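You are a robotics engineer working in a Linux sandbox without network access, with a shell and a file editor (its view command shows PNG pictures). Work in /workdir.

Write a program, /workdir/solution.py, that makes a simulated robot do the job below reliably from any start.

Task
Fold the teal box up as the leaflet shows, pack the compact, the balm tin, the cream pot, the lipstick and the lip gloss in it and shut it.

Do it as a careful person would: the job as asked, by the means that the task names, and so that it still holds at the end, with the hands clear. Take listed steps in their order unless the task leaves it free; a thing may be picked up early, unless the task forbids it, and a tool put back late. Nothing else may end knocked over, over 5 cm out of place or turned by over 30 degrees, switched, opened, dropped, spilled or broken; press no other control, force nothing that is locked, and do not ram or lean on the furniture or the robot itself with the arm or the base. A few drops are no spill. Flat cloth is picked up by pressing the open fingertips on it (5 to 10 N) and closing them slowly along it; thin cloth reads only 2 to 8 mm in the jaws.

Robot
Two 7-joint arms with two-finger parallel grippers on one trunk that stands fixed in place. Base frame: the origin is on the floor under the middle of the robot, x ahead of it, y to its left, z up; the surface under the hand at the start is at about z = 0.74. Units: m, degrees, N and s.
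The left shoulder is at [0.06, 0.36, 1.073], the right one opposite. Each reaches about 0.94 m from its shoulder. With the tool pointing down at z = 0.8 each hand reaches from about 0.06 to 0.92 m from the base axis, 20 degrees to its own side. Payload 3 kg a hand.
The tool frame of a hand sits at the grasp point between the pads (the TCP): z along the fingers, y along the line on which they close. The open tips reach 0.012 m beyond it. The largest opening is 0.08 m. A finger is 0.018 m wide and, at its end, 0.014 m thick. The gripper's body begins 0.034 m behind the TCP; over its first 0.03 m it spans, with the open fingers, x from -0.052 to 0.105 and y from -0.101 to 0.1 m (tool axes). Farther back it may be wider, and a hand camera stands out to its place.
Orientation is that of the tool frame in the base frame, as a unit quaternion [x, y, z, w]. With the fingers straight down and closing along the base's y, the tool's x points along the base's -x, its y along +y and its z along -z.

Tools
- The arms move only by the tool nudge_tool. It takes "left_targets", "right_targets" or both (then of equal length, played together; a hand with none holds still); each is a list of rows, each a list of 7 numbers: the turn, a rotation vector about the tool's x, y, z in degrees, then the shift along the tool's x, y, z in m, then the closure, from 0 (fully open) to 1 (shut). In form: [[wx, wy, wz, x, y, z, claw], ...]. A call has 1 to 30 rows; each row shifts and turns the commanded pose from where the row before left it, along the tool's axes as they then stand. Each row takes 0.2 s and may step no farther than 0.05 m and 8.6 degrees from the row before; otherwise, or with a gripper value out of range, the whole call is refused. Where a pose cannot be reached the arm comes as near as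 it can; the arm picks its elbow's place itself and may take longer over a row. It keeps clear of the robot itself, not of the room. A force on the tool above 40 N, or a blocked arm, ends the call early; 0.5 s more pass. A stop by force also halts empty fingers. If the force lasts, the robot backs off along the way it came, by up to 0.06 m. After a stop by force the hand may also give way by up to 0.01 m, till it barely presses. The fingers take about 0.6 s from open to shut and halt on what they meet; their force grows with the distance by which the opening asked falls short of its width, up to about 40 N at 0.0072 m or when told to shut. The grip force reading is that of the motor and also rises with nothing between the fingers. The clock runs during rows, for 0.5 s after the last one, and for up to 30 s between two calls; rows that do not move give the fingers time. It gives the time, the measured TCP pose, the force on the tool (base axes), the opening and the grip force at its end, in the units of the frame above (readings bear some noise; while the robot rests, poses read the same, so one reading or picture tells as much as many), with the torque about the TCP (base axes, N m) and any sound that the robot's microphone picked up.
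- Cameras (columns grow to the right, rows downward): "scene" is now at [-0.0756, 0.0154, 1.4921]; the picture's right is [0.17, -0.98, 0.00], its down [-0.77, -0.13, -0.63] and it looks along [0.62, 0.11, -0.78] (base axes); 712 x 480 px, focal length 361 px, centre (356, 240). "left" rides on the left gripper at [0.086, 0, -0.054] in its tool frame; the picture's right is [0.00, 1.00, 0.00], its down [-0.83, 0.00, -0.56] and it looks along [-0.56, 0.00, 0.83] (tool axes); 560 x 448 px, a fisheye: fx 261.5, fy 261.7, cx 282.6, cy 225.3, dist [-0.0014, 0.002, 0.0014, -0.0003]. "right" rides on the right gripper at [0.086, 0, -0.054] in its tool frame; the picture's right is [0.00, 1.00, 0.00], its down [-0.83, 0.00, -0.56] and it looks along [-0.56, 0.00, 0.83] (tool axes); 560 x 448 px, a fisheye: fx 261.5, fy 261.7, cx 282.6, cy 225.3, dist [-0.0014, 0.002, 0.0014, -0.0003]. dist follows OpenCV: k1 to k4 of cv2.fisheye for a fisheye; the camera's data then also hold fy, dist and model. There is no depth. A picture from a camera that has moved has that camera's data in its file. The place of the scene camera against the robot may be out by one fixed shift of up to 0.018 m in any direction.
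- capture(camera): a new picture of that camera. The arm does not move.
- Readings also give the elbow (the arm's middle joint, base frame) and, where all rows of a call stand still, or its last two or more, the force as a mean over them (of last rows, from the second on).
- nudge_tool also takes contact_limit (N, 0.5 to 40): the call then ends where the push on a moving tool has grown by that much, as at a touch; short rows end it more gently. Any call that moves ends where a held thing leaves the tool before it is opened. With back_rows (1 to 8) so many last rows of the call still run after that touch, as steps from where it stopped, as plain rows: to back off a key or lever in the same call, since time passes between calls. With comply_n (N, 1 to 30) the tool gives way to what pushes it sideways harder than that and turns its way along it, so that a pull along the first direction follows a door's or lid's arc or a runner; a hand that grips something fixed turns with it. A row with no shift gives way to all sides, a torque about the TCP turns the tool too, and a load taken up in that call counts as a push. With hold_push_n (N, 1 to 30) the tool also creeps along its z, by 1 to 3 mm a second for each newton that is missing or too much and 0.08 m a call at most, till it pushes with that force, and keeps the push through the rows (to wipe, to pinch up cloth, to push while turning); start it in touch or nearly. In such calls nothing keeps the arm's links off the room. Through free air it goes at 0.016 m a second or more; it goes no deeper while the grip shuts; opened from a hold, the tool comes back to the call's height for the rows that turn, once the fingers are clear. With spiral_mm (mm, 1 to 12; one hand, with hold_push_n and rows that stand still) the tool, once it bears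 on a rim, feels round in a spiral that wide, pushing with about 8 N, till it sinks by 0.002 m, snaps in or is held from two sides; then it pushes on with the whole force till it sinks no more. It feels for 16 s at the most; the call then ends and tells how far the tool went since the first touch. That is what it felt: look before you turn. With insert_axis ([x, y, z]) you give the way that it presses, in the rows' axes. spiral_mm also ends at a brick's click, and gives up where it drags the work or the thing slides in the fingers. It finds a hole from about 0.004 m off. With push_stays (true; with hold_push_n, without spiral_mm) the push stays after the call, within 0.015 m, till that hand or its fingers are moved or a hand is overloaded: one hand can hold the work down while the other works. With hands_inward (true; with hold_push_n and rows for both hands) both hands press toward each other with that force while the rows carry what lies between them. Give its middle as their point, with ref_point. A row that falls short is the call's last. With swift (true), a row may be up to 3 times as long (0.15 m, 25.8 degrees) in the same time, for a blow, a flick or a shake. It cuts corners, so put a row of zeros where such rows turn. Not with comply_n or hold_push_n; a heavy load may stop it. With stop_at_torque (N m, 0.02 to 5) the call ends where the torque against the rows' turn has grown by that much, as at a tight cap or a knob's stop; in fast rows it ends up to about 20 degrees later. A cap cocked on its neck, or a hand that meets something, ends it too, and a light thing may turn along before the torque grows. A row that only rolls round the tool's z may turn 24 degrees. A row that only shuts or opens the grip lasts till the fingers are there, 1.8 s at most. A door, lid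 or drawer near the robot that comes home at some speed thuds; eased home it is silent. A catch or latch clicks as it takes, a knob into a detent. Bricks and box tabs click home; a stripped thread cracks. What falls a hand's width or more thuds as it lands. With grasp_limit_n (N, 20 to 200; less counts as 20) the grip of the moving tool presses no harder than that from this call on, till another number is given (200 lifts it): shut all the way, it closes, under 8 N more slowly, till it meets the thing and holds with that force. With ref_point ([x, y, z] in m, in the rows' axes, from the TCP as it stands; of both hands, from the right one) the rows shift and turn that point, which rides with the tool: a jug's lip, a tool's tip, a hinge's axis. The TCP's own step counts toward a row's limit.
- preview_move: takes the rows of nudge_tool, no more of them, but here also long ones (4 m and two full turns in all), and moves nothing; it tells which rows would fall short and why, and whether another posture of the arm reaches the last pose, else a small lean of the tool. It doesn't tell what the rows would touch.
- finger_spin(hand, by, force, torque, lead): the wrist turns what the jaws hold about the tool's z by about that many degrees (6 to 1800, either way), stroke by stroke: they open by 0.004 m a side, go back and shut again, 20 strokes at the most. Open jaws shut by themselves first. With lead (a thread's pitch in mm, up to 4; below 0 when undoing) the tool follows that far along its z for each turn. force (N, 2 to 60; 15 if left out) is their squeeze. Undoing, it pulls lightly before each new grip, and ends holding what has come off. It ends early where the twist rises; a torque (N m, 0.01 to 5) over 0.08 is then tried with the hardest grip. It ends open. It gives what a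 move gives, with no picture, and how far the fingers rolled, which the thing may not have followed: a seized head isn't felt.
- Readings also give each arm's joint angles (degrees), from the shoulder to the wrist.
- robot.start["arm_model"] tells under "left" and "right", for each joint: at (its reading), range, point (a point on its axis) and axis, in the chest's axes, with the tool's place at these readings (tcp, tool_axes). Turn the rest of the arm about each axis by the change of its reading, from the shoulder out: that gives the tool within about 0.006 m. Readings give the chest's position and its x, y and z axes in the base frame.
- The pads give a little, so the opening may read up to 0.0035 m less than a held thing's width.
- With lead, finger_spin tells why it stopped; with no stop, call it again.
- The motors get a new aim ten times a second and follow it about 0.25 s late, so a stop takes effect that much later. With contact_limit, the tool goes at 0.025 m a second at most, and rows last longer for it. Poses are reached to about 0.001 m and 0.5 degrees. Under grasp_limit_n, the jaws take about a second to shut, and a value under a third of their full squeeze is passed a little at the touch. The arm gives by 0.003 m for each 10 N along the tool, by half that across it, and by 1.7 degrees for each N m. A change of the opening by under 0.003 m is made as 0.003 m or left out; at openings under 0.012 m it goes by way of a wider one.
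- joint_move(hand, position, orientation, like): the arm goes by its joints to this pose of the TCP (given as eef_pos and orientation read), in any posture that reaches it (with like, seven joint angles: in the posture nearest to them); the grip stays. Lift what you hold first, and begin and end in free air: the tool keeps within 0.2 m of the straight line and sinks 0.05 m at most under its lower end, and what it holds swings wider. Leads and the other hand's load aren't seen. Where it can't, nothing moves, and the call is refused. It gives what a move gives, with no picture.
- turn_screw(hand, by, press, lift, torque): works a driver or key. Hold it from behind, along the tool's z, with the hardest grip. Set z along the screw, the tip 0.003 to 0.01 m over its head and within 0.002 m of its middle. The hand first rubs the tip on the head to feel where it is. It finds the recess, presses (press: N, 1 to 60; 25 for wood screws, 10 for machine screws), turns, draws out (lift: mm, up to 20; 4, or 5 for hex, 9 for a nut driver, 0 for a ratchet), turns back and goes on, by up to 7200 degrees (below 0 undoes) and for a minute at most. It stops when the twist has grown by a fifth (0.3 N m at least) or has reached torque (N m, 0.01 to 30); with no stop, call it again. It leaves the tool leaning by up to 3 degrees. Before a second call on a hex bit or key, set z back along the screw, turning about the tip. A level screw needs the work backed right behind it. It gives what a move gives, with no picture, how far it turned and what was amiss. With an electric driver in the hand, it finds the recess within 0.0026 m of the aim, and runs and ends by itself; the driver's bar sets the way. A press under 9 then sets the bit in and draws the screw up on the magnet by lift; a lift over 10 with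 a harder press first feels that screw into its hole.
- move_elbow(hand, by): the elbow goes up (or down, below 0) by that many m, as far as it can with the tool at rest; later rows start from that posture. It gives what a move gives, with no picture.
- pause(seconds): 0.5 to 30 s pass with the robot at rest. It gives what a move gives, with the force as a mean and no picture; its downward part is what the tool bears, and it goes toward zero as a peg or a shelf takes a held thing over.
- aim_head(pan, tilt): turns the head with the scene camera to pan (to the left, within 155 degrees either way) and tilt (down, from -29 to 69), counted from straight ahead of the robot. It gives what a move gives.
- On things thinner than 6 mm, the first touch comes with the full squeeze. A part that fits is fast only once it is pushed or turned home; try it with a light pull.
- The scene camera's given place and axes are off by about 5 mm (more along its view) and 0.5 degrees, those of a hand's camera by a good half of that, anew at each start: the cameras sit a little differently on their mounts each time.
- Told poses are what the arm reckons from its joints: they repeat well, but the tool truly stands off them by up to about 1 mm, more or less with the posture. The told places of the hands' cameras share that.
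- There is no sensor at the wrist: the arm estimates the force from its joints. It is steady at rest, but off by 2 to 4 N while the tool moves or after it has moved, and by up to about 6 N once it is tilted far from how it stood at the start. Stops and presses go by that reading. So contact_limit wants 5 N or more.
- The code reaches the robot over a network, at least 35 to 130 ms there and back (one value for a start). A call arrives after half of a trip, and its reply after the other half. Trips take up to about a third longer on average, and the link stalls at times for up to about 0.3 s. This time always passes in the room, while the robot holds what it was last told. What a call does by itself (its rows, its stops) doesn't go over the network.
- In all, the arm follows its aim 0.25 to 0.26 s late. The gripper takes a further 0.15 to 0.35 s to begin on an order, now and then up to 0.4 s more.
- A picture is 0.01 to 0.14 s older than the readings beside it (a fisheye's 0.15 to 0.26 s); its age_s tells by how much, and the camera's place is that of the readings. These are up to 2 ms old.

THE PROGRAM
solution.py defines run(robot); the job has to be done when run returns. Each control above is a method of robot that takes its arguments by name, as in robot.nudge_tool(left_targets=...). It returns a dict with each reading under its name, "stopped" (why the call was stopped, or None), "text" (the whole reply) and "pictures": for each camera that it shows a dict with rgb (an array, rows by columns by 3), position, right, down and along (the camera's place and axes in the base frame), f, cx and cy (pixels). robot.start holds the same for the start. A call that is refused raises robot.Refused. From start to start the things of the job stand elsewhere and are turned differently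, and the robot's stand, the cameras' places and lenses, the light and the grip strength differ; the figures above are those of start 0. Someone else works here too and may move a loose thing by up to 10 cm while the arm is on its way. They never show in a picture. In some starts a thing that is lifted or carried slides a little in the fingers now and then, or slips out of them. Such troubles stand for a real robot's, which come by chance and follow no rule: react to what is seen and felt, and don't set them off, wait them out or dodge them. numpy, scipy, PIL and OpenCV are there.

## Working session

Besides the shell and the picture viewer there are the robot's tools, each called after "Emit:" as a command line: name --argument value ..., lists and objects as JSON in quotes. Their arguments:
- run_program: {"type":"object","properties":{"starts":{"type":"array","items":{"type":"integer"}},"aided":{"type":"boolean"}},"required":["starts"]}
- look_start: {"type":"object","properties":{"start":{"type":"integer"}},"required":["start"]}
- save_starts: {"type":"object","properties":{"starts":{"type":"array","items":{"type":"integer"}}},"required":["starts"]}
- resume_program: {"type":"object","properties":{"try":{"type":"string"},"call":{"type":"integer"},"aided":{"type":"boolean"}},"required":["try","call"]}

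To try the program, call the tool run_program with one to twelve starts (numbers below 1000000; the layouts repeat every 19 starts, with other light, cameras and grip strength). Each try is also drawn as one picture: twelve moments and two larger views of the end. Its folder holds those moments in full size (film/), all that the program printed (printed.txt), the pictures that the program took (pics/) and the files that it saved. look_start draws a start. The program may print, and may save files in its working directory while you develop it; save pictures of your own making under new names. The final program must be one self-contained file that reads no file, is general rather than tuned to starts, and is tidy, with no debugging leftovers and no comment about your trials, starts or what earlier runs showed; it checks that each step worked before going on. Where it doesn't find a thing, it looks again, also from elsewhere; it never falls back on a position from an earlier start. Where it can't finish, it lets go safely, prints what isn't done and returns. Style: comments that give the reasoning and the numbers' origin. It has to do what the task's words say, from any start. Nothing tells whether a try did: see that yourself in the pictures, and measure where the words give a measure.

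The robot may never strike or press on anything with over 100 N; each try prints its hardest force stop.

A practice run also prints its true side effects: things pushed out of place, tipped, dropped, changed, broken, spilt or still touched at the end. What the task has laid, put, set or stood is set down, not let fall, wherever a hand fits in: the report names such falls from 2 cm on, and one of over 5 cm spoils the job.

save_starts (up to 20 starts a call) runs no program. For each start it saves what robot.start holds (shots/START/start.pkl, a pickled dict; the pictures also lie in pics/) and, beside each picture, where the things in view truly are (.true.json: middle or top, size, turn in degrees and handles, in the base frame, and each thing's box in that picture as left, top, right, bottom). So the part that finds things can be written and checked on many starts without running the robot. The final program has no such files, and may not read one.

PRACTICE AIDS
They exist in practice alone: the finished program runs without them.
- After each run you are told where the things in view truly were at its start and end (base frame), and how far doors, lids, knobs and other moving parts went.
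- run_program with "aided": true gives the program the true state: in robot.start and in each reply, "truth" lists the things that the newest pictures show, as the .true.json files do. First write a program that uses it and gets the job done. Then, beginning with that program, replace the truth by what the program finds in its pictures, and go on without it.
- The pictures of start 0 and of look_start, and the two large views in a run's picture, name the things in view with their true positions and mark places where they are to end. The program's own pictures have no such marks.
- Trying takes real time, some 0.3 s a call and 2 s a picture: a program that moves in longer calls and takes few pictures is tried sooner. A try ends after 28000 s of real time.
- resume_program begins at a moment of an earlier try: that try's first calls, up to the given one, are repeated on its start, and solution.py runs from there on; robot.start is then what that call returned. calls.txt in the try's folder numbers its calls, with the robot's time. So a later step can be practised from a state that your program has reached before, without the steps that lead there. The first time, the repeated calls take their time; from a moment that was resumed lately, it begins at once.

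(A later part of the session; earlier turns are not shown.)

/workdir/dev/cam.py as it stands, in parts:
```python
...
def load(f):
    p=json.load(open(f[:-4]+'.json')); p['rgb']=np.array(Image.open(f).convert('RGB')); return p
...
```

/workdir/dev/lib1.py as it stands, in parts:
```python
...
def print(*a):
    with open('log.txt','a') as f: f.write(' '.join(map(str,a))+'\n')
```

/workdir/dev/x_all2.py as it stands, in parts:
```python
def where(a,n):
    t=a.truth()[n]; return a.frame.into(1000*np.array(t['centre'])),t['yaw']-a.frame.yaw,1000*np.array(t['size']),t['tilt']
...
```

```bash
cd /workdir && cat > src/a_base.py <<'E'
"""Fold the teal mailer box, pack the five cosmetics in it and shut it.

Lengths are in mm and angles in degrees. Most moves are given in the box's
frame: its origin is the middle of the base at the level of the board's top,
x points away from the robot and y toward the front wall (the robot's left).
"""
from itertools import product

import cv2
import numpy as np
from scipy.ndimage import map_coordinates
from scipy.optimize import least_squares
from scipy.spatial.transform import Rotation

LEFT, RIGHT = "left", "right"
HANDS = (LEFT, RIGHT)
NEAR, FAR = -1, 1      # signs along x
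BACK, FRONT = -1, 1    # signs along y
X, Y, Z = np.eye(3)

# The robot, from its description and from pictures of its hands.
TIP = 12.0             # the fingertips reach this far beyond the TCP
FINGER = 13.3          # thickness of a finger at its end
FINGER_SIDE = 9.0      # half of a finger's width
FULL_GAP = 80.0
HAND_SPAN = 101.0      # half length of the gripper's body, which begins 46 above the tips


class Trouble(Exception):
    """A step did not work."""


class Halted(Trouble):
    """A move ended before its last row."""


# ------------------------------------------------------------------ geometry

def sind(angle):
    return np.sin(np.radians(angle))


def cosd(angle):
    return np.cos(np.radians(angle))


def vec(*numbers):
    return np.array(numbers, float)


def unit(vectors):
    return vectors / (np.linalg.norm(vectors, axis=-1, keepdims=True) + 1e-9)


def turn(axis, degrees):
    return Rotation.from_rotvec(np.radians(degrees) * np.asarray(axis, float)).as_matrix()


def down(heading, lean_x=0.0, lean_y=0.0):
    """Tool axes with the fingers down, the camera toward `heading` and the wrist leaning to +x, +y."""
    return turn(X, -lean_y) @ turn(Y, lean_x) @ turn(Z, heading) @ np.diag([1.0, -1.0, -1.0])


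def rectangle(x0, x1, y0, y1):
    return vec((x0, y0), (x1, y0), (x1, y1), (x0, y1))


def lifted(points, z):
    """Points of a plane, put at height z."""
    points = np.asarray(points, float)
    return np.concatenate([points, np.full(points.shape[:-1] + (1,), float(z))], axis=-1)


def along_outline(corners, spacing):
    """Points spread along a convex outline, with the outward normal at each."""
    points, normals = [], []
    for start, end in zip(corners, np.roll(corners, -1, axis=0)):
        count = int(np.ceil(np.linalg.norm(end - start) / spacing))
        normal = unit(vec(end[1] - start[1], start[0] - end[0]))
        points += [start + (end - start) * (k + 0.5) / count for k in range(count)]
        normals += [normal * np.sign(normal @ (start - corners.mean(axis=0)))] * count
    return np.array(points), np.array(normals)


class Frame:
    """A level frame, placed in the robot's base frame."""

    def __init__(self, origin, yaw=0.0):
        self.origin, self.yaw, self.axes = np.array(origin, float), float(yaw), turn(Z, yaw)

    def out(self, points):
        return np.asarray(points, float) @ self.axes.T + self.origin

    def into(self, points):
        return (np.asarray(points, float) - self.origin) @ self.axes

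    def moved(self, x, y, yaw=0.0, z=0.0):
        return Frame(self.out([x, y, z]), self.yaw + yaw)


E
cat > src/b_blank.py <<'E'
# ----------------------------------------------------------------- the blank

# Measured in pictures of the flat blank.
CARD = 1.7
HALF_X, HALF_Y, WALL = 101.0, 74.5, 52.0
EAR_HINGE = 72.0
FRONT_EDGE = 182.0
LID_HINGE, TUCK_HINGE, LID_HALF = -126.0, -269.0, 97.5
LID, WING, TUCK = 143.0, 43.5, 43.0


def panel_tree():
    """name: (parent, point on the hinge, direction away from it, outline), as the blank lies flat."""
    tree = {
        "base": (None, 0 * X, X, rectangle(-HALF_X, HALF_X, -HALF_Y, HALF_Y)),
        "front": ("base", HALF_Y * Y, Y, rectangle(-HALF_X, HALF_X, HALF_Y, 127)),
        "rim": ("front", 127 * Y, Y, rectangle(-HALF_X, HALF_X, 127, 132)),
        "inner": ("rim", 132 * Y, Y, rectangle(-96.5, 96.5, 132, FRONT_EDGE)),
        "back": ("base", -HALF_Y * Y, -Y, rectangle(-HALF_X, HALF_X, LID_HINGE, -HALF_Y)),
        "lid": ("back", LID_HINGE * Y, -Y, rectangle(-LID_HALF, LID_HALF, TUCK_HINGE, LID_HINGE)),
        "tuck": ("lid", TUCK_HINGE * Y, -Y, vec((-93, -269), (-81, -312), (81, -312), (93, -269))),
    }
    for side in (NEAR, FAR):
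        tree["side", side] = ("base", side * HALF_X * X, side * X,
                              rectangle(HALF_X, HALF_X + WALL, -EAR_HINGE, EAR_HINGE) * [side, 1])
        tree["wing", side] = ("lid", side * LID_HALF * X, side * X, vec(
            (LID_HALF, -130), (120, -140), (135, -160), (141, -180), (141, -244), (LID_HALF, -262)) * [side, 1])
        for end, reach in ((FRONT, 132), (BACK, 128)):
            tree["ear", side, end] = (("side", side), end * EAR_HINGE * Y, end * Y, vec(
                (101, EAR_HINGE), (153, EAR_HINGE), (153, 114), (143, reach), (101, reach)) * [side, end])
    return tree


PANELS = panel_tree()


def folded(angles):
    """For each panel, the turn and shift that take it from the flat blank to its place."""
    placed = {None: (np.eye(3), CARD / 2 * Z)}
    for name, (parent, hinge, outward, _) in PANELS.items():
        axes, shift = placed[parent]
        fold = turn(np.cross(outward, Z), angles.get(name, 0.0))
        placed[name] = axes @ fold, shift + axes @ (hinge - fold @ hinge)
    del placed[None]
    return placed


E
cat > src/c_vision.py <<'E'
# -------------------------------------------------------------------- seeing

def hand_balls(tip, axes, gap):
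    """Balls (middle, radius) that cover the fingers, the gripper's body and the wrist."""
    balls = [((0, side * (gap / 2 + out), -back), radius) for side in (-1, 1)
             for out, back, radius in ((7, 7, 14), (12, 22, 16), (22, 38, 19))]
    balls += [((0, y, -back), 27) for y in range(-80, 81, 20) for back in (68, 100)]
    balls += [((0, 0, -back), 52) for back in range(150, 300, 35)]
    balls += [((-38, 0, -76), 24), ((92, 0, -78), 26)]
    return [(tip + axes @ middle, radius) for middle, radius in balls]


def sample(image, pixels):
    return map_coordinates(image, [pixels[..., 1], pixels[..., 0]], order=1)


class View:
    """A picture with its camera. `mount` corrects the camera's told place (mm) and axes (degrees)."""

    def __init__(self, picture, mount, balls):
        self.picture, self.mount = picture, mount
        self.place = 1000 * np.array(picture["position"])
        self.axes = np.array([picture[key] for key in ("right", "down", "along")]).T
        self.fisheye = picture.get("model") == "fisheye"
        self.rgb = cv2.GaussianBlur(np.float32(picture["rgb"]), (0, 0), 0.7)
        self.clear = self.unhidden(balls)
        red, green = self.rgb[..., 0], self.rgb[..., 1]
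        self.cyan = green - red
        # The ratio is near 0.4 on the card, lit or shaded, and near 0 on the board and the table.
        self.teal = np.where(self.cyan > 0.17 * (green + red + 10), self.clear, -self.clear)

    def project(self, points, mount=None):
        mount, lens = self.mount if mount is None else mount, self.picture
        tilt = Rotation.from_rotvec(np.radians(mount[3:])).as_matrix()
        local = ((points - self.place) @ self.axes - mount[:3]) @ tilt
        across, ahead = local[..., :2], local[..., 2:]
        if self.fisheye:
            angle = np.arctan2(np.linalg.norm(across, axis=-1, keepdims=True), ahead)
            across = unit(across) * angle * np.polyval([*lens["dist"][::-1], 1], np.minimum(angle, 1.6) ** 2)
        else:
            across = across / np.maximum(ahead, 1)
        return across * [lens["f"], lens.get("fy", lens["f"])] + [lens["cx"], lens["cy"]]

    def unhidden(self, balls):
        """1 where the picture shows the room, 0 behind a hand and at the fisheye's dark rim."""
        lens = self.picture
        rows, columns = np.indices(self.rgb.shape[:2])
        rim = 1.08 * lens["f"] if self.fisheye else np.inf
        clear = np.float32(np.hypot(columns - lens["cx"], rows - lens["cy"]) < rim)
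        ring = np.array([[cosd(a), sind(a)] for a in range(0, 360, 30)])
        for middle, radius in balls:
            sight = middle - self.place
            if sight @ self.axes[:, 2] > radius:
                first = unit(np.cross(sight, self.axes[:, 0]))
                disc = middle + 1.08 * radius * ring @ [first, unit(np.cross(sight, first))]
                cv2.fillPoly(clear, [np.int32(self.project(disc))], 0)
        return clear

    def silhouette(self, frame, angles):
        """1 where the card would show if the box stood at `frame` with these fold angles."""
        mask = np.zeros(self.clear.shape, np.float32)
        for name, (axes, shift) in folded(angles).items():
            corners = lifted(PANELS[name][3], 0)
            border = np.linspace(corners, np.roll(corners, -1, axis=0), 12, axis=1).reshape(-1, 3)
            cv2.fillPoly(mask, [np.int32(self.project(frame.out(border @ axes.T + shift)).round())], 1)
        return mask

    def outline(self, frame, angles, spacing=6.0):
        """Points of the card's edges that show against the room: in the box, in the picture, and the way out."""
        points, tangents = [], []
        for name, (axes, shift) in folded(angles).items():
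            flat, normals = along_outline(PANELS[name][3], spacing)
            points.append([lifted(flat, face * CARD / 2) @ axes.T + shift for face in (1, -1)])
            tangents.append(np.cross(lifted(normals, 0), Z) @ axes.T)
        (upper, lower), tangents = np.concatenate(points, axis=1), np.concatenate(tangents)
        pixels, other = self.project(frame.out(upper)), self.project(frame.out(lower))
        normals = unit(self.project(frame.out(upper + tangents)) - pixels) @ [[0, 1], [-1, 0]]
        mask, middle = self.silhouette(frame, angles), (pixels + other) / 2
        sides = sum(sample(mask, middle - k * normals) - sample(mask, middle + k * normals) for k in (3, 6))
        normals *= np.sign(sides)[:, None]
        # Of the card's two faces, the one that lies farther out in the picture makes the edge.
        swap = (np.sum((other - pixels) * normals, axis=1) > 0)[:, None]
        points, pixels = np.where(swap, lower, upper), np.where(swap, other, pixels)
        seen = sample(self.clear, pixels + 6 * normals) * sample(self.clear, pixels - 6 * normals) > 0.99
        keep = seen & (np.abs(sides) > 3.9)
        return points[keep], pixels[keep], normals[keep]

    def match(self, frame, angles, span):
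        """Pair outline points with the nearest teal edge within `span` pixels; also count those sought."""
        points, pixels, normals = self.outline(frame, angles)
        steps = np.arange(-span - 3, span + 4)
        teal = sample(self.teal, pixels[:, None] + steps[:, None] * normals[:, None])
        falls = (teal[:, :-5] > 0.5) & (teal[:, 2:-3] > 0) & (teal[:, 3:-2] <= 0) & (teal[:, 5:] < -0.5)
        offsets = steps[2:-3] + 0.5
        pixels = pixels + offsets[np.argmin(np.abs(offsets) + 1000 * ~falls, axis=1), None] * normals
        # The area under the blurred colour step gives the edge to a fraction of a pixel.
        cyan = sample(self.cyan, pixels[:, None] + np.arange(-4, 5)[:, None] * normals[:, None])
        share = (cyan - cyan[:, -1:]) / np.maximum(cyan[:, :1] - cyan[:, -1:], 1)
        pixels += (np.clip(share[:, 1:-1], -0.2, 1.2).sum(axis=1) - 3.5)[:, None] * normals
        found = falls.any(axis=1)
        return points[found], pixels[found], normals[found], len(points)


def fit_box(views, frame, angles, spans=(16, 8, 4), calibrate=False):
    """Fit the box's place to the views, and with `calibrate` their camera's mount too.

    Returns the frame and, for the worst view, the share of the outline that lies on a teal edge.
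    """
    def misfit(guess):
        place, mount = frame.moved(*guess[:3]), guess[3:] if calibrate else None
        errors = [np.sum((view.project(place.out(points), mount) - pixels) * normals, axis=1)
                  for view, (points, pixels, normals, _) in zip(views, pairs)]
        return np.concatenate([*errors, 0.1 * guess])  # what the edges leave open stays as it was

    for span in spans:
        pairs = [view.match(frame, angles, span) for view in views]
        start = np.r_[0.0, 0.0, 0.0, views[0].mount if calibrate else []]
        best = least_squares(misfit, start, loss="cauchy", f_scale=span / 5).x
        frame = frame.moved(*best[:3])
        for view in views if calibrate else ():
            view.mount = best[3:]
    pairs = [view.match(frame, angles, 3) for view in views]
    return frame, min(len(points) / max(sought, 25) for points, _, _, sought in pairs)


def search_box(view, frame, angles, extent, swing):
    """Find the box up to `extent` mm and `swing` degrees from `frame`: teal inside its outline, none outside."""
    grid = lifted(list(product(np.arange(-260, 261, 13.0), np.arange(-400, 300, 13.0))), 0)
    inner = np.concatenate([lifted(0.3 * PANELS[name][3].mean(axis=0) + 0.7 * along_outline(PANELS[name][3], 50)[0], 0)
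                            @ axes.T + shift for name, (axes, shift) in folded(angles).items()])
    # Seen from the camera, the box covers this patch of the board; the ring round it must be bare.
    cover = sample(view.silhouette(frame, angles), view.project(frame.out(grid))).reshape(41, -1)
    outer = grid[(cv2.dilate(cover, np.ones((5, 5))) > cv2.dilate(cover, np.ones((3, 3)))).ravel()]
    for step, turn_step in ((20, 6), (5, 2)):
        shifts = lifted(list(product(np.arange(-extent, extent + 1, step), repeat=2)), 0)
        tries = []
        for yaw in frame.yaw + np.arange(-swing, swing + 1, turn_step):
            inside, outside = (sample(view.teal, view.project(Frame(frame.origin, yaw).out(points) + shifts[:, None]))
                               for points in (inner, outer))
            scores = inside.mean(axis=1) - outside.mean(axis=1)
            tries.append((scores.max(), Frame(frame.origin + shifts[scores.argmax()], yaw)))
        frame, extent, swing = max(tries, key=lambda entry: entry[0])[1], step, turn_step
    return fit_box([view], frame, angles, (24, 12, 6, 4))


def fold_angle(view, frame, angles, name, choices):
    """The angle of one fold at which the box's silhouette agrees best with the picture."""
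    return max(choices, key=lambda angle: np.sum(view.silhouette(frame, {**angles, name: angle}) * view.teal))


E
cat > dev/off.py <<'E'
import pickle,glob,time,sys
for f in sorted(glob.glob('/workdir/src/[a-d]_*.py')): exec(compile(open(f).read(),f,'exec'))
np.set_printoptions(precision=2,suppress=True,linewidth=200)
def data():
    for f in sorted(glob.glob('/workdir/runs/037_*/data.pkl')): yield int(f.split('start')[1][:2]),pickle.load(open(f,'rb'))
def view(d,mount=np.zeros(6)): return View(d[2],mount,hand_balls(*d[3],d[4]) if d[3] else [])
def tf(T): b=T['teal box']; return Frame([*(1000*np.array(b['centre'][:2])),748],b['yaw']%360-180)
def save(ims,cols=3):
    ims=[np.uint8(np.clip(i,0,255)) for i in ims]
    while len(ims)%cols: ims.append(ims[0]*0)
    cv2.imwrite('/workdir/m.png',np.vstack([np.hstack(ims[i:i+cols]) for i in range(0,len(ims),cols)])[...,::-1])
E
cat > /tmp/t1.py <<'E'
exec(open('/workdir/dev/off.py').read())
acc=0;w=0;M={}
G=lifted(np.stack(np.meshgrid(np.arange(170,-170,-1/3),np.arange(200,-330,-1/3),indexing='ij'),-1),1.7)
for s,D in data():
    T=tf(D[0][5]); t=time.time()
    f,q=search_box(view(D[0]),Frame([540,-100,748]),{},300,36); o=f'{s} scene {T.into(f.origin)[:2]} {f.yaw-T.yaw:.1f} q{q:.2f} {time.time()-t:.1f}s'
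    for h,ids in ((RIGHT,(1,2,3)),(LEFT,(4,5,6,7))):
        V=[view(D[i]) for i in ids]; t=time.time(); g,q=fit_box(V,f,{},(30,16,8,4),True); M[s,h]=V[0].mount
        o+=f' | {T.into(g.origin)[:2]} {g.yaw-T.yaw:.2f} q{q:.2f} {V[0].mount}'
        for v in V[:3]:
            p=v.project(g.out(G)); c=sample(v.clear,p); acc=acc+c*sample(v.cyan/(v.rgb[...,0]+v.rgb[...,1]+10),p); w=w+c
    print(o)
A=acc/(w+1e-6); np.save('/tmp/A.npy',A); im=np.repeat(np.clip((A+0.08)*500,0,255)[...,None],3,2); im[30::30,::3]=(255,0,0); im[::3,::30]=(255,0,0); im[60::150]=(0,255,0); im[:,::150]=(0,255,0); save([im],1)
E
python /tmp/t1.py
```

```text
21 scene [-13.  19.] 0.0 q0.00 0.5s | [-13.  19.] 0.00 q0.00 [0. 0. 0. 0. 0. 0.] | [-13.  19.] 0.00 q0.00 [0. 0. 0. 0. 0. 0.]
22 scene [  6.82 -10.12] -1.0 q0.00 0.5s | [  6.82 -10.12] -1.00 q0.00 [0. 0. 0. 0. 0. 0.] | [  6.82 -10.12] -1.00 q0.00 [0. 0. 0. 0. 0. 0.]
24 scene [-5.93  2.21] 0.0 q0.00 0.5s | [-5.93  2.21] 0.00 q0.00 [0. 0. 0. 0. 0. 0.] | [-5.93  2.21] 0.00 q0.00 [0. 0. 0. 0. 0. 0.]
25 scene [-18.  -1.] 0.0 q0.00 0.5s | [-18.  -1.] 0.00 q0.00 [0. 0. 0. 0. 0. 0.] | [-18.  -1.] 0.00 q0.00 [0. 0. 0. 0. 0. 0.]
27 scene [-3.  9.] 0.0 q0.00 0.5s | [-3.  9.] 0.00 q0.00 [0. 0. 0. 0. 0. 0.] | [-3.  9.] 0.00 q0.00 [0. 0. 0. 0. 0. 0.]
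32 scene [-14.78  13.06] -1.0 q0.00 0.5s | [-14.78  13.06] -1.00 q0.00 [0. 0. 0. 0. 0. 0.] | [-14.78  13.06] -1.00 q0.00 [0. 0. 0. 0. 0. 0.]
34 scene [-5.16  5.04] 0.0 q0.00 0.5s | [-5.16  5.04] 0.00 q0.00 [0. 0. 0. 0. 0. 0.] | [-5.16  5.04] 0.00 q0.00 [0. 0. 0. 0. 0. 0.]
35 scene [ 4. -3.] 0.0 q0.00 0.5s | [ 4. -3.] 0.00 q0.00 [0. 0. 0. 0. 0. 0.] | [ 4. -3.] 0.00 q0.00 [0. 0. 0. 0. 0. 0.]
36 scene [-13.  -6.] 0.0 q0.00 0.5s | [-13.  -6.] 0.00 q0.00 [0. 0. 0. 0. 0. 0.] | [-13.  -6.] 0.00 q0.00 [0. 0. 0. 0. 0. 0.]
38 scene [2. 9.] 0.0 q0.00 0.5s | [2. 9.] 0.00 q0.00 [0. 0. 0. 0. 0. 0.] | [2. 9.] 0.00 q0.00 [0. 0. 0. 0. 0. 0.]
```

View /workdir/m.png

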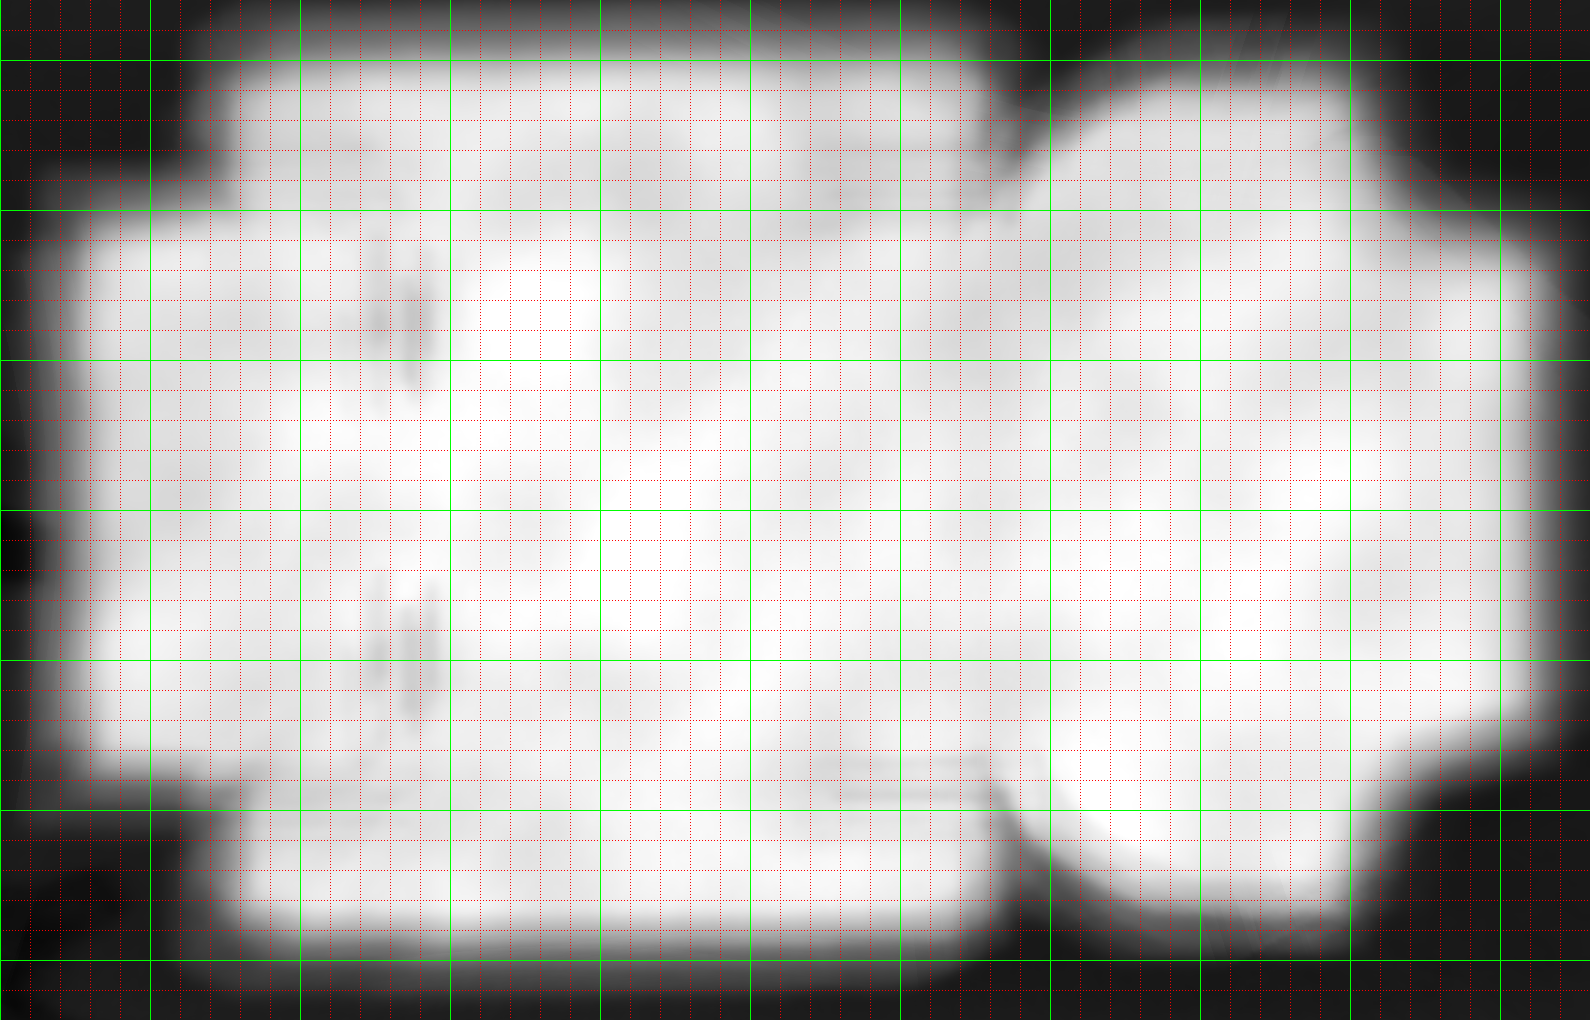

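```bash
cd /workdir && sed -i 's/np.abs(sides) > 3.9/np.abs(sides) > 1.9/' src/c_vision.py && python /tmp/t1.py
```

```text
21 scene [-7.45 19.01] -0.3 q0.77 0.5s | [-0.34 -0.45] 0.18 q1.00 [-2.78  0.53  6.64  0.07 -0.05 -0.5 ] | [0.28 0.88] -0.02 q1.00 [-0.94  2.69 -3.75 -0.56  0.05 -0.2 ]
22 scene [ 9.15 -8.29] -1.2 q1.00 0.5s | [-0.39  0.15] 0.64 q1.00 [-4.21 -0.87  3.42  0.1   0.62 -0.7 ] | [-0.47 -0.42] -0.54 q0.99 [-0.37  3.54  0.81 -0.21  0.04  0.  ]
24 scene [-5.73  3.84] 0.6 q0.99 0.5s | [-0.11 -0.74] 0.99 q0.99 [-1.43  0.19 -7.23 -0.12  0.2  -0.45] | [-1.3   0.55] 0.44 q1.00 [ 1.21 -0.86  0.43  0.13  0.09  0.24]
25 scene [-16.61   0.8 ] 0.4 q1.00 0.5s | [-0.09 -0.32] -0.05 q1.00 [ 0.68 -3.36  0.76 -0.34  0.19  0.42] | [-0.05  1.02] 0.02 q1.00 [ 0.28 -1.38  1.18 -0.05 -0.27 -0.32]
27 scene [0.78 8.22] -0.3 q0.99 0.5s | [-1.73 -1.14] 0.35 q1.00 [ 1.85 -0.78 -9.61 -0.42  0.14 -0.43] | [0.59 0.08] 0.12 q0.99 [ 3.46 -0.17 -2.21 -0.04  0.01  0.12]
32 scene [-15.49   8.88] 0.1 q0.95 0.5s | [-1.06 -0.31] 1.96 q1.00 [-0.92 -1.63  0.6  -0.37  0.92 -1.13] | [0.04 0.45] 0.11 q0.99 [-0.12 -1.63  0.77 -0.04  0.5   0.02]
34 scene [-2.33  4.56] 0.4 q0.98 0.5s | [ 0.64 -0.27] -0.90 q0.99 [ 1.18  1.16 -5.29 -0.3  -0.49  1.06] | [ 0.42 -0.5 ] -0.32 q0.99 [ 0.37  1.33 -1.03  0.24 -0.02  0.16]
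35 scene [ 5.49 -0.35] 0.5 q1.00 0.6s | [-2.58  0.18] 3.69 q0.99 [-4.31 -1.83  5.31 -0.29  1.67 -2.87] | [-1.11 -0.29] 0.31 q0.99 [ -0.18   1.42 -10.26  -0.15  -0.16  -0.25]
36 scene [-10.99  -6.14] 0.2 q0.98 0.5s | [-0.84 -0.05] 2.32 q1.00 [-0.91  0.19  4.5  -0.39  1.25 -2.32] | [-0.11  0.11] 0.03 q0.99 [-0.58  0.82  0.96 -0.17 -0.19  0.02]
38 scene [ 3.47 10.99] 0.2 q1.00 0.5s | [-0.74  0.06] -0.15 q1.00 [ 2.31 -1.62  0.84 -0.04 -0.25 -0.16] | [0.13 0.37] -0.07 q0.99 [-0.99  3.41 -5.45 -0.07  0.21  0.27]
```

View /workdir/m.png

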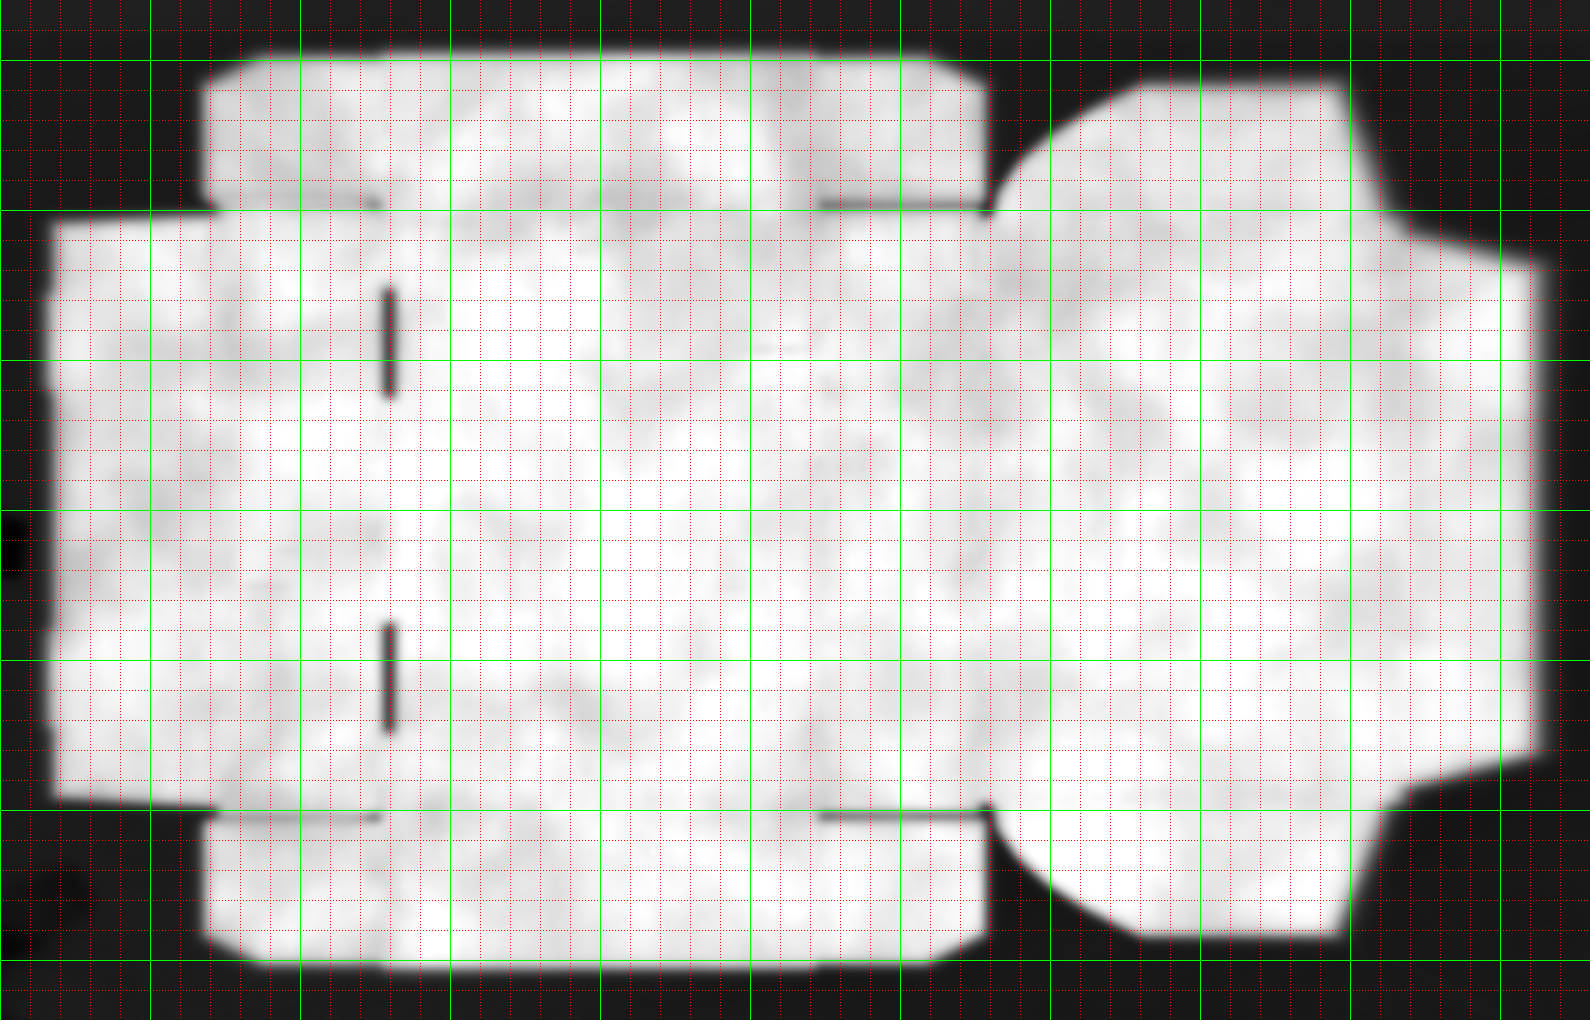

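```bash
cd /workdir && python - <<'E'
s=open('src/b_blank.py').read()
s=s.replace('rectangle(-HALF_X, HALF_X, 127, 132)','rectangle(-98.5, 98.5, 127, 132)').replace('rectangle(-96.5, 96.5, 132, FRONT_EDGE)','vec((-98.5, 132), (98.5, 132), (95.5, FRONT_EDGE), (-95.5, FRONT_EDGE))')
s=s.replace('(LID_HALF, -130), (120, -140), (135, -160), (141, -180), (141, -244), (LID_HALF, -262))','(LID_HALF, -130), (112, -137), (127, -153), (141, -180), (141, -246), (LID_HALF, -263))')
s=s.replace('(101, EAR_HINGE), (153, EAR_HINGE), (153, 114), (143, reach), (101, reach))','(101, EAR_HINGE), (151.5, EAR_HINGE), (151.5, reach - 18), (141.5, reach), (101, reach))')
s=s.replace('''        for end, reach''','''        tree["tab", side] = ("inner", FRONT_EDGE * Y, Y, rectangle(37, 73, FRONT_EDGE - 9, FRONT_EDGE + 1.5) * [side, 1])
        for end, reach''')
open('src/b_blank.py','w').write(s)
E
cat > /tmp/t2.py <<'E'
exec(open('/workdir/dev/off.py').read())
R=[];M={}
for s,D in data():
    T=tf(D[0][5]); o=f'{s}'
    for h,ids in ((RIGHT,(1,2,3)),(LEFT,(4,5,6,7))):
        V=[view(D[i]) for i in ids]; g,q=fit_box(V,T,{},(30,16,8,4),True); M[s,h]=V[0].mount
        P=[v.match(g,{},3) for v in V]
        def res(p):
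            return np.concatenate([np.sum(((v.project(g.moved(*p[:3]).out(a),p[3:9])-[282,225])*(1+p[9]/100)+[282,225]-b)*n,1)+p[10] for v,(a,b,n,_) in zip(V,P)]+[0.1*p])
        p0=np.r_[0,0,0,V[0].mount,0,0]; r=least_squares(res,p0,loss='cauchy',f_scale=0.8)
        o+=f' | rms {res(p0).std():.2f}->{r.fun.std():.2f} z {p0[5]:.1f}->{r.x[5]:.1f} f% {r.x[9]:.2f} bias {r.x[10]:.2f}'
        for v,(a,b,n,_) in zip(V,P):
            p=v.project(g.out(a)); J=np.stack([np.sum((v.project(g.out(a+e))-p)*n,1) for e in (X,Y)],1); k=np.linalg.norm(J,axis=1)
            R+=list(np.c_[a[:,:2],np.sum((b-p)*n,1)/k,k])
    print(o)
pickle.dump(M,open('/tmp/M.pkl','wb'))
R=np.array(R); R[:,0]=abs(R[:,0]); K=np.round(R[:,:2]/[25,25]).astype(int)
print(' '.join(f'{R[m,:2].mean(0).round().astype(int).tolist()}:{np.median(R[m,2]):.1f}' for k in np.unique(K,axis=0) for m in [(K==k).all(1)&(R[:,3]>0.5)] if m.sum()>20))
E
python /tmp/t2.py
```

```text
21 | rms 0.42->0.40 z 6.5->3.1 f% 0.74 bias 0.43 | rms 0.39->0.38 z -3.4->-3.5 f% 0.17 bias -0.22
22 | rms 0.43->0.42 z 3.4->0.3 f% 0.61 bias 0.49 | rms 0.38->0.38 z 1.2->1.4 f% 0.01 bias -0.13
24 | rms 0.45->0.42 z -7.2->-11.1 f% 0.79 bias 0.53 | rms 0.47->0.46 z 0.7->0.8 f% 0.09 bias -0.18
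25 | rms 0.42->0.39 z 0.8->-3.3 f% 0.86 bias 0.59 | rms 0.40->0.40 z 1.4->1.3 f% 0.10 bias -0.11
27 | rms 0.43->0.39 z -9.5->-13.9 f% 0.94 bias 0.60 | rms 0.41->0.40 z -2.0->-2.7 f% 0.28 bias -0.13
32 | rms 0.45->0.42 z 0.7->-3.6 f% 0.92 bias 0.55 | rms 0.39->0.38 z 1.1->0.8 f% 0.13 bias -0.11
34 | rms 0.42->0.39 z -5.2->-9.5 f% 0.92 bias 0.54 | rms 0.46->0.45 z -0.9->-1.5 f% 0.28 bias -0.17
35 | rms 0.42->0.39 z 5.3->1.5 f% 0.82 bias 0.46 | rms 0.46->0.45 z -10.0->-10.2 f% 0.20 bias -0.22
36 | rms 0.46->0.43 z 4.8->0.8 f% 0.75 bias 0.55 | rms 0.38->0.38 z 1.3->1.0 f% 0.15 bias -0.08
38 | rms 0.41->0.39 z 0.9->-3.0 f% 0.86 bias 0.52 | rms 0.37->0.37 z -5.2->-5.1 f% 0.06 bias -0.15
[7, -312]:0.5 [6, 182]:-0.2 [26, -312]:0.6 [24, 182]:-0.1 [52, -312]:0.6 [48, 183]:0.6 [80, -304]:-0.0 [73, 182]:0.3 [88, -288]:-0.2 [93, -272]:-0.3 [103, -260]:0.4 [105, -131]:0.1 [104, 133]:-0.0 [98, 149]:0.0 [96, 173]:-0.0 [125, -252]:-0.2 [134, -166]:0.6 [123, -149]:0.3 [124, -128]:0.7 [124, 132]:0.1 [140, -245]:0.4 [141, -223]:0.9 [141, -198]:0.9 [139, -178]:0.6 [143, -123]:-0.1 [151, -101]:-0.3 [152, -75]:-0.3 [153, -48]:-0.3 [153, -24]:-0.3 [153, 0]:-0.3 [153, 24]:-0.3 [153, 48]:-0.2 [152, 75]:-0.2 [152, 102]:-0.1 [145, 125]:-0.4
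```

```bash
cd /workdir && sed -i 's/(127, -153), (141, -180), (141, -246)/(127, -153), (141.8, -180), (141.8, -246)/; s/(-81, -312), (81, -312)/(-81, -312.5), (81, -312.5)/; s/(BACK, 128))/(BACK, 128.5))/; s/FRONT_EDGE + 1.5/FRONT_EDGE + 2/; s/LID, WING, TUCK = 143.0, 43.5, 43.0/LID, WING, TUCK = 143.0, 44.0, 43.5/' src/b_blank.py && python /tmp/t2.py >/dev/null; cat > /tmp/t3.py <<'E'
exec(open('/workdir/dev/off.py').read())
M=pickle.load(open('/tmp/M.pkl','rb')); ims=[]; N=('compact','balm tin','cream pot','lipstick','lip gloss')
g=np.arange(-53,53)*1.1; G=lifted(np.stack(np.meshgrid(g,g),-1),0)
for s,D in data():
    T={}
    for d in D: T.update(d[5])
    for k,n in enumerate(N):
        for i in (8,10+2*k,11+2*k):
            t=D[i][5].get(n,T[n]); v=view(D[i],M[s,LEFT]); F=Frame(1000*np.array(t['centre'])+500*t['size'][2]*Z,t['yaw']); p=v.project(F.out(G))
            ims.append(cv2.remap(v.rgb,np.float32(p),None,1)*(0.5+0.5*sample(v.clear,p))[...,None])
        c=np.array([d[5][n]['centre'] for d in D if n in d[5]])
        if np.ptp(c,axis=0).max()>0.003: print(s,n,'moved',np.ptp(c,axis=0))
save(ims,15)
E
python /tmp/t3.py
```

```text
(no output)
```

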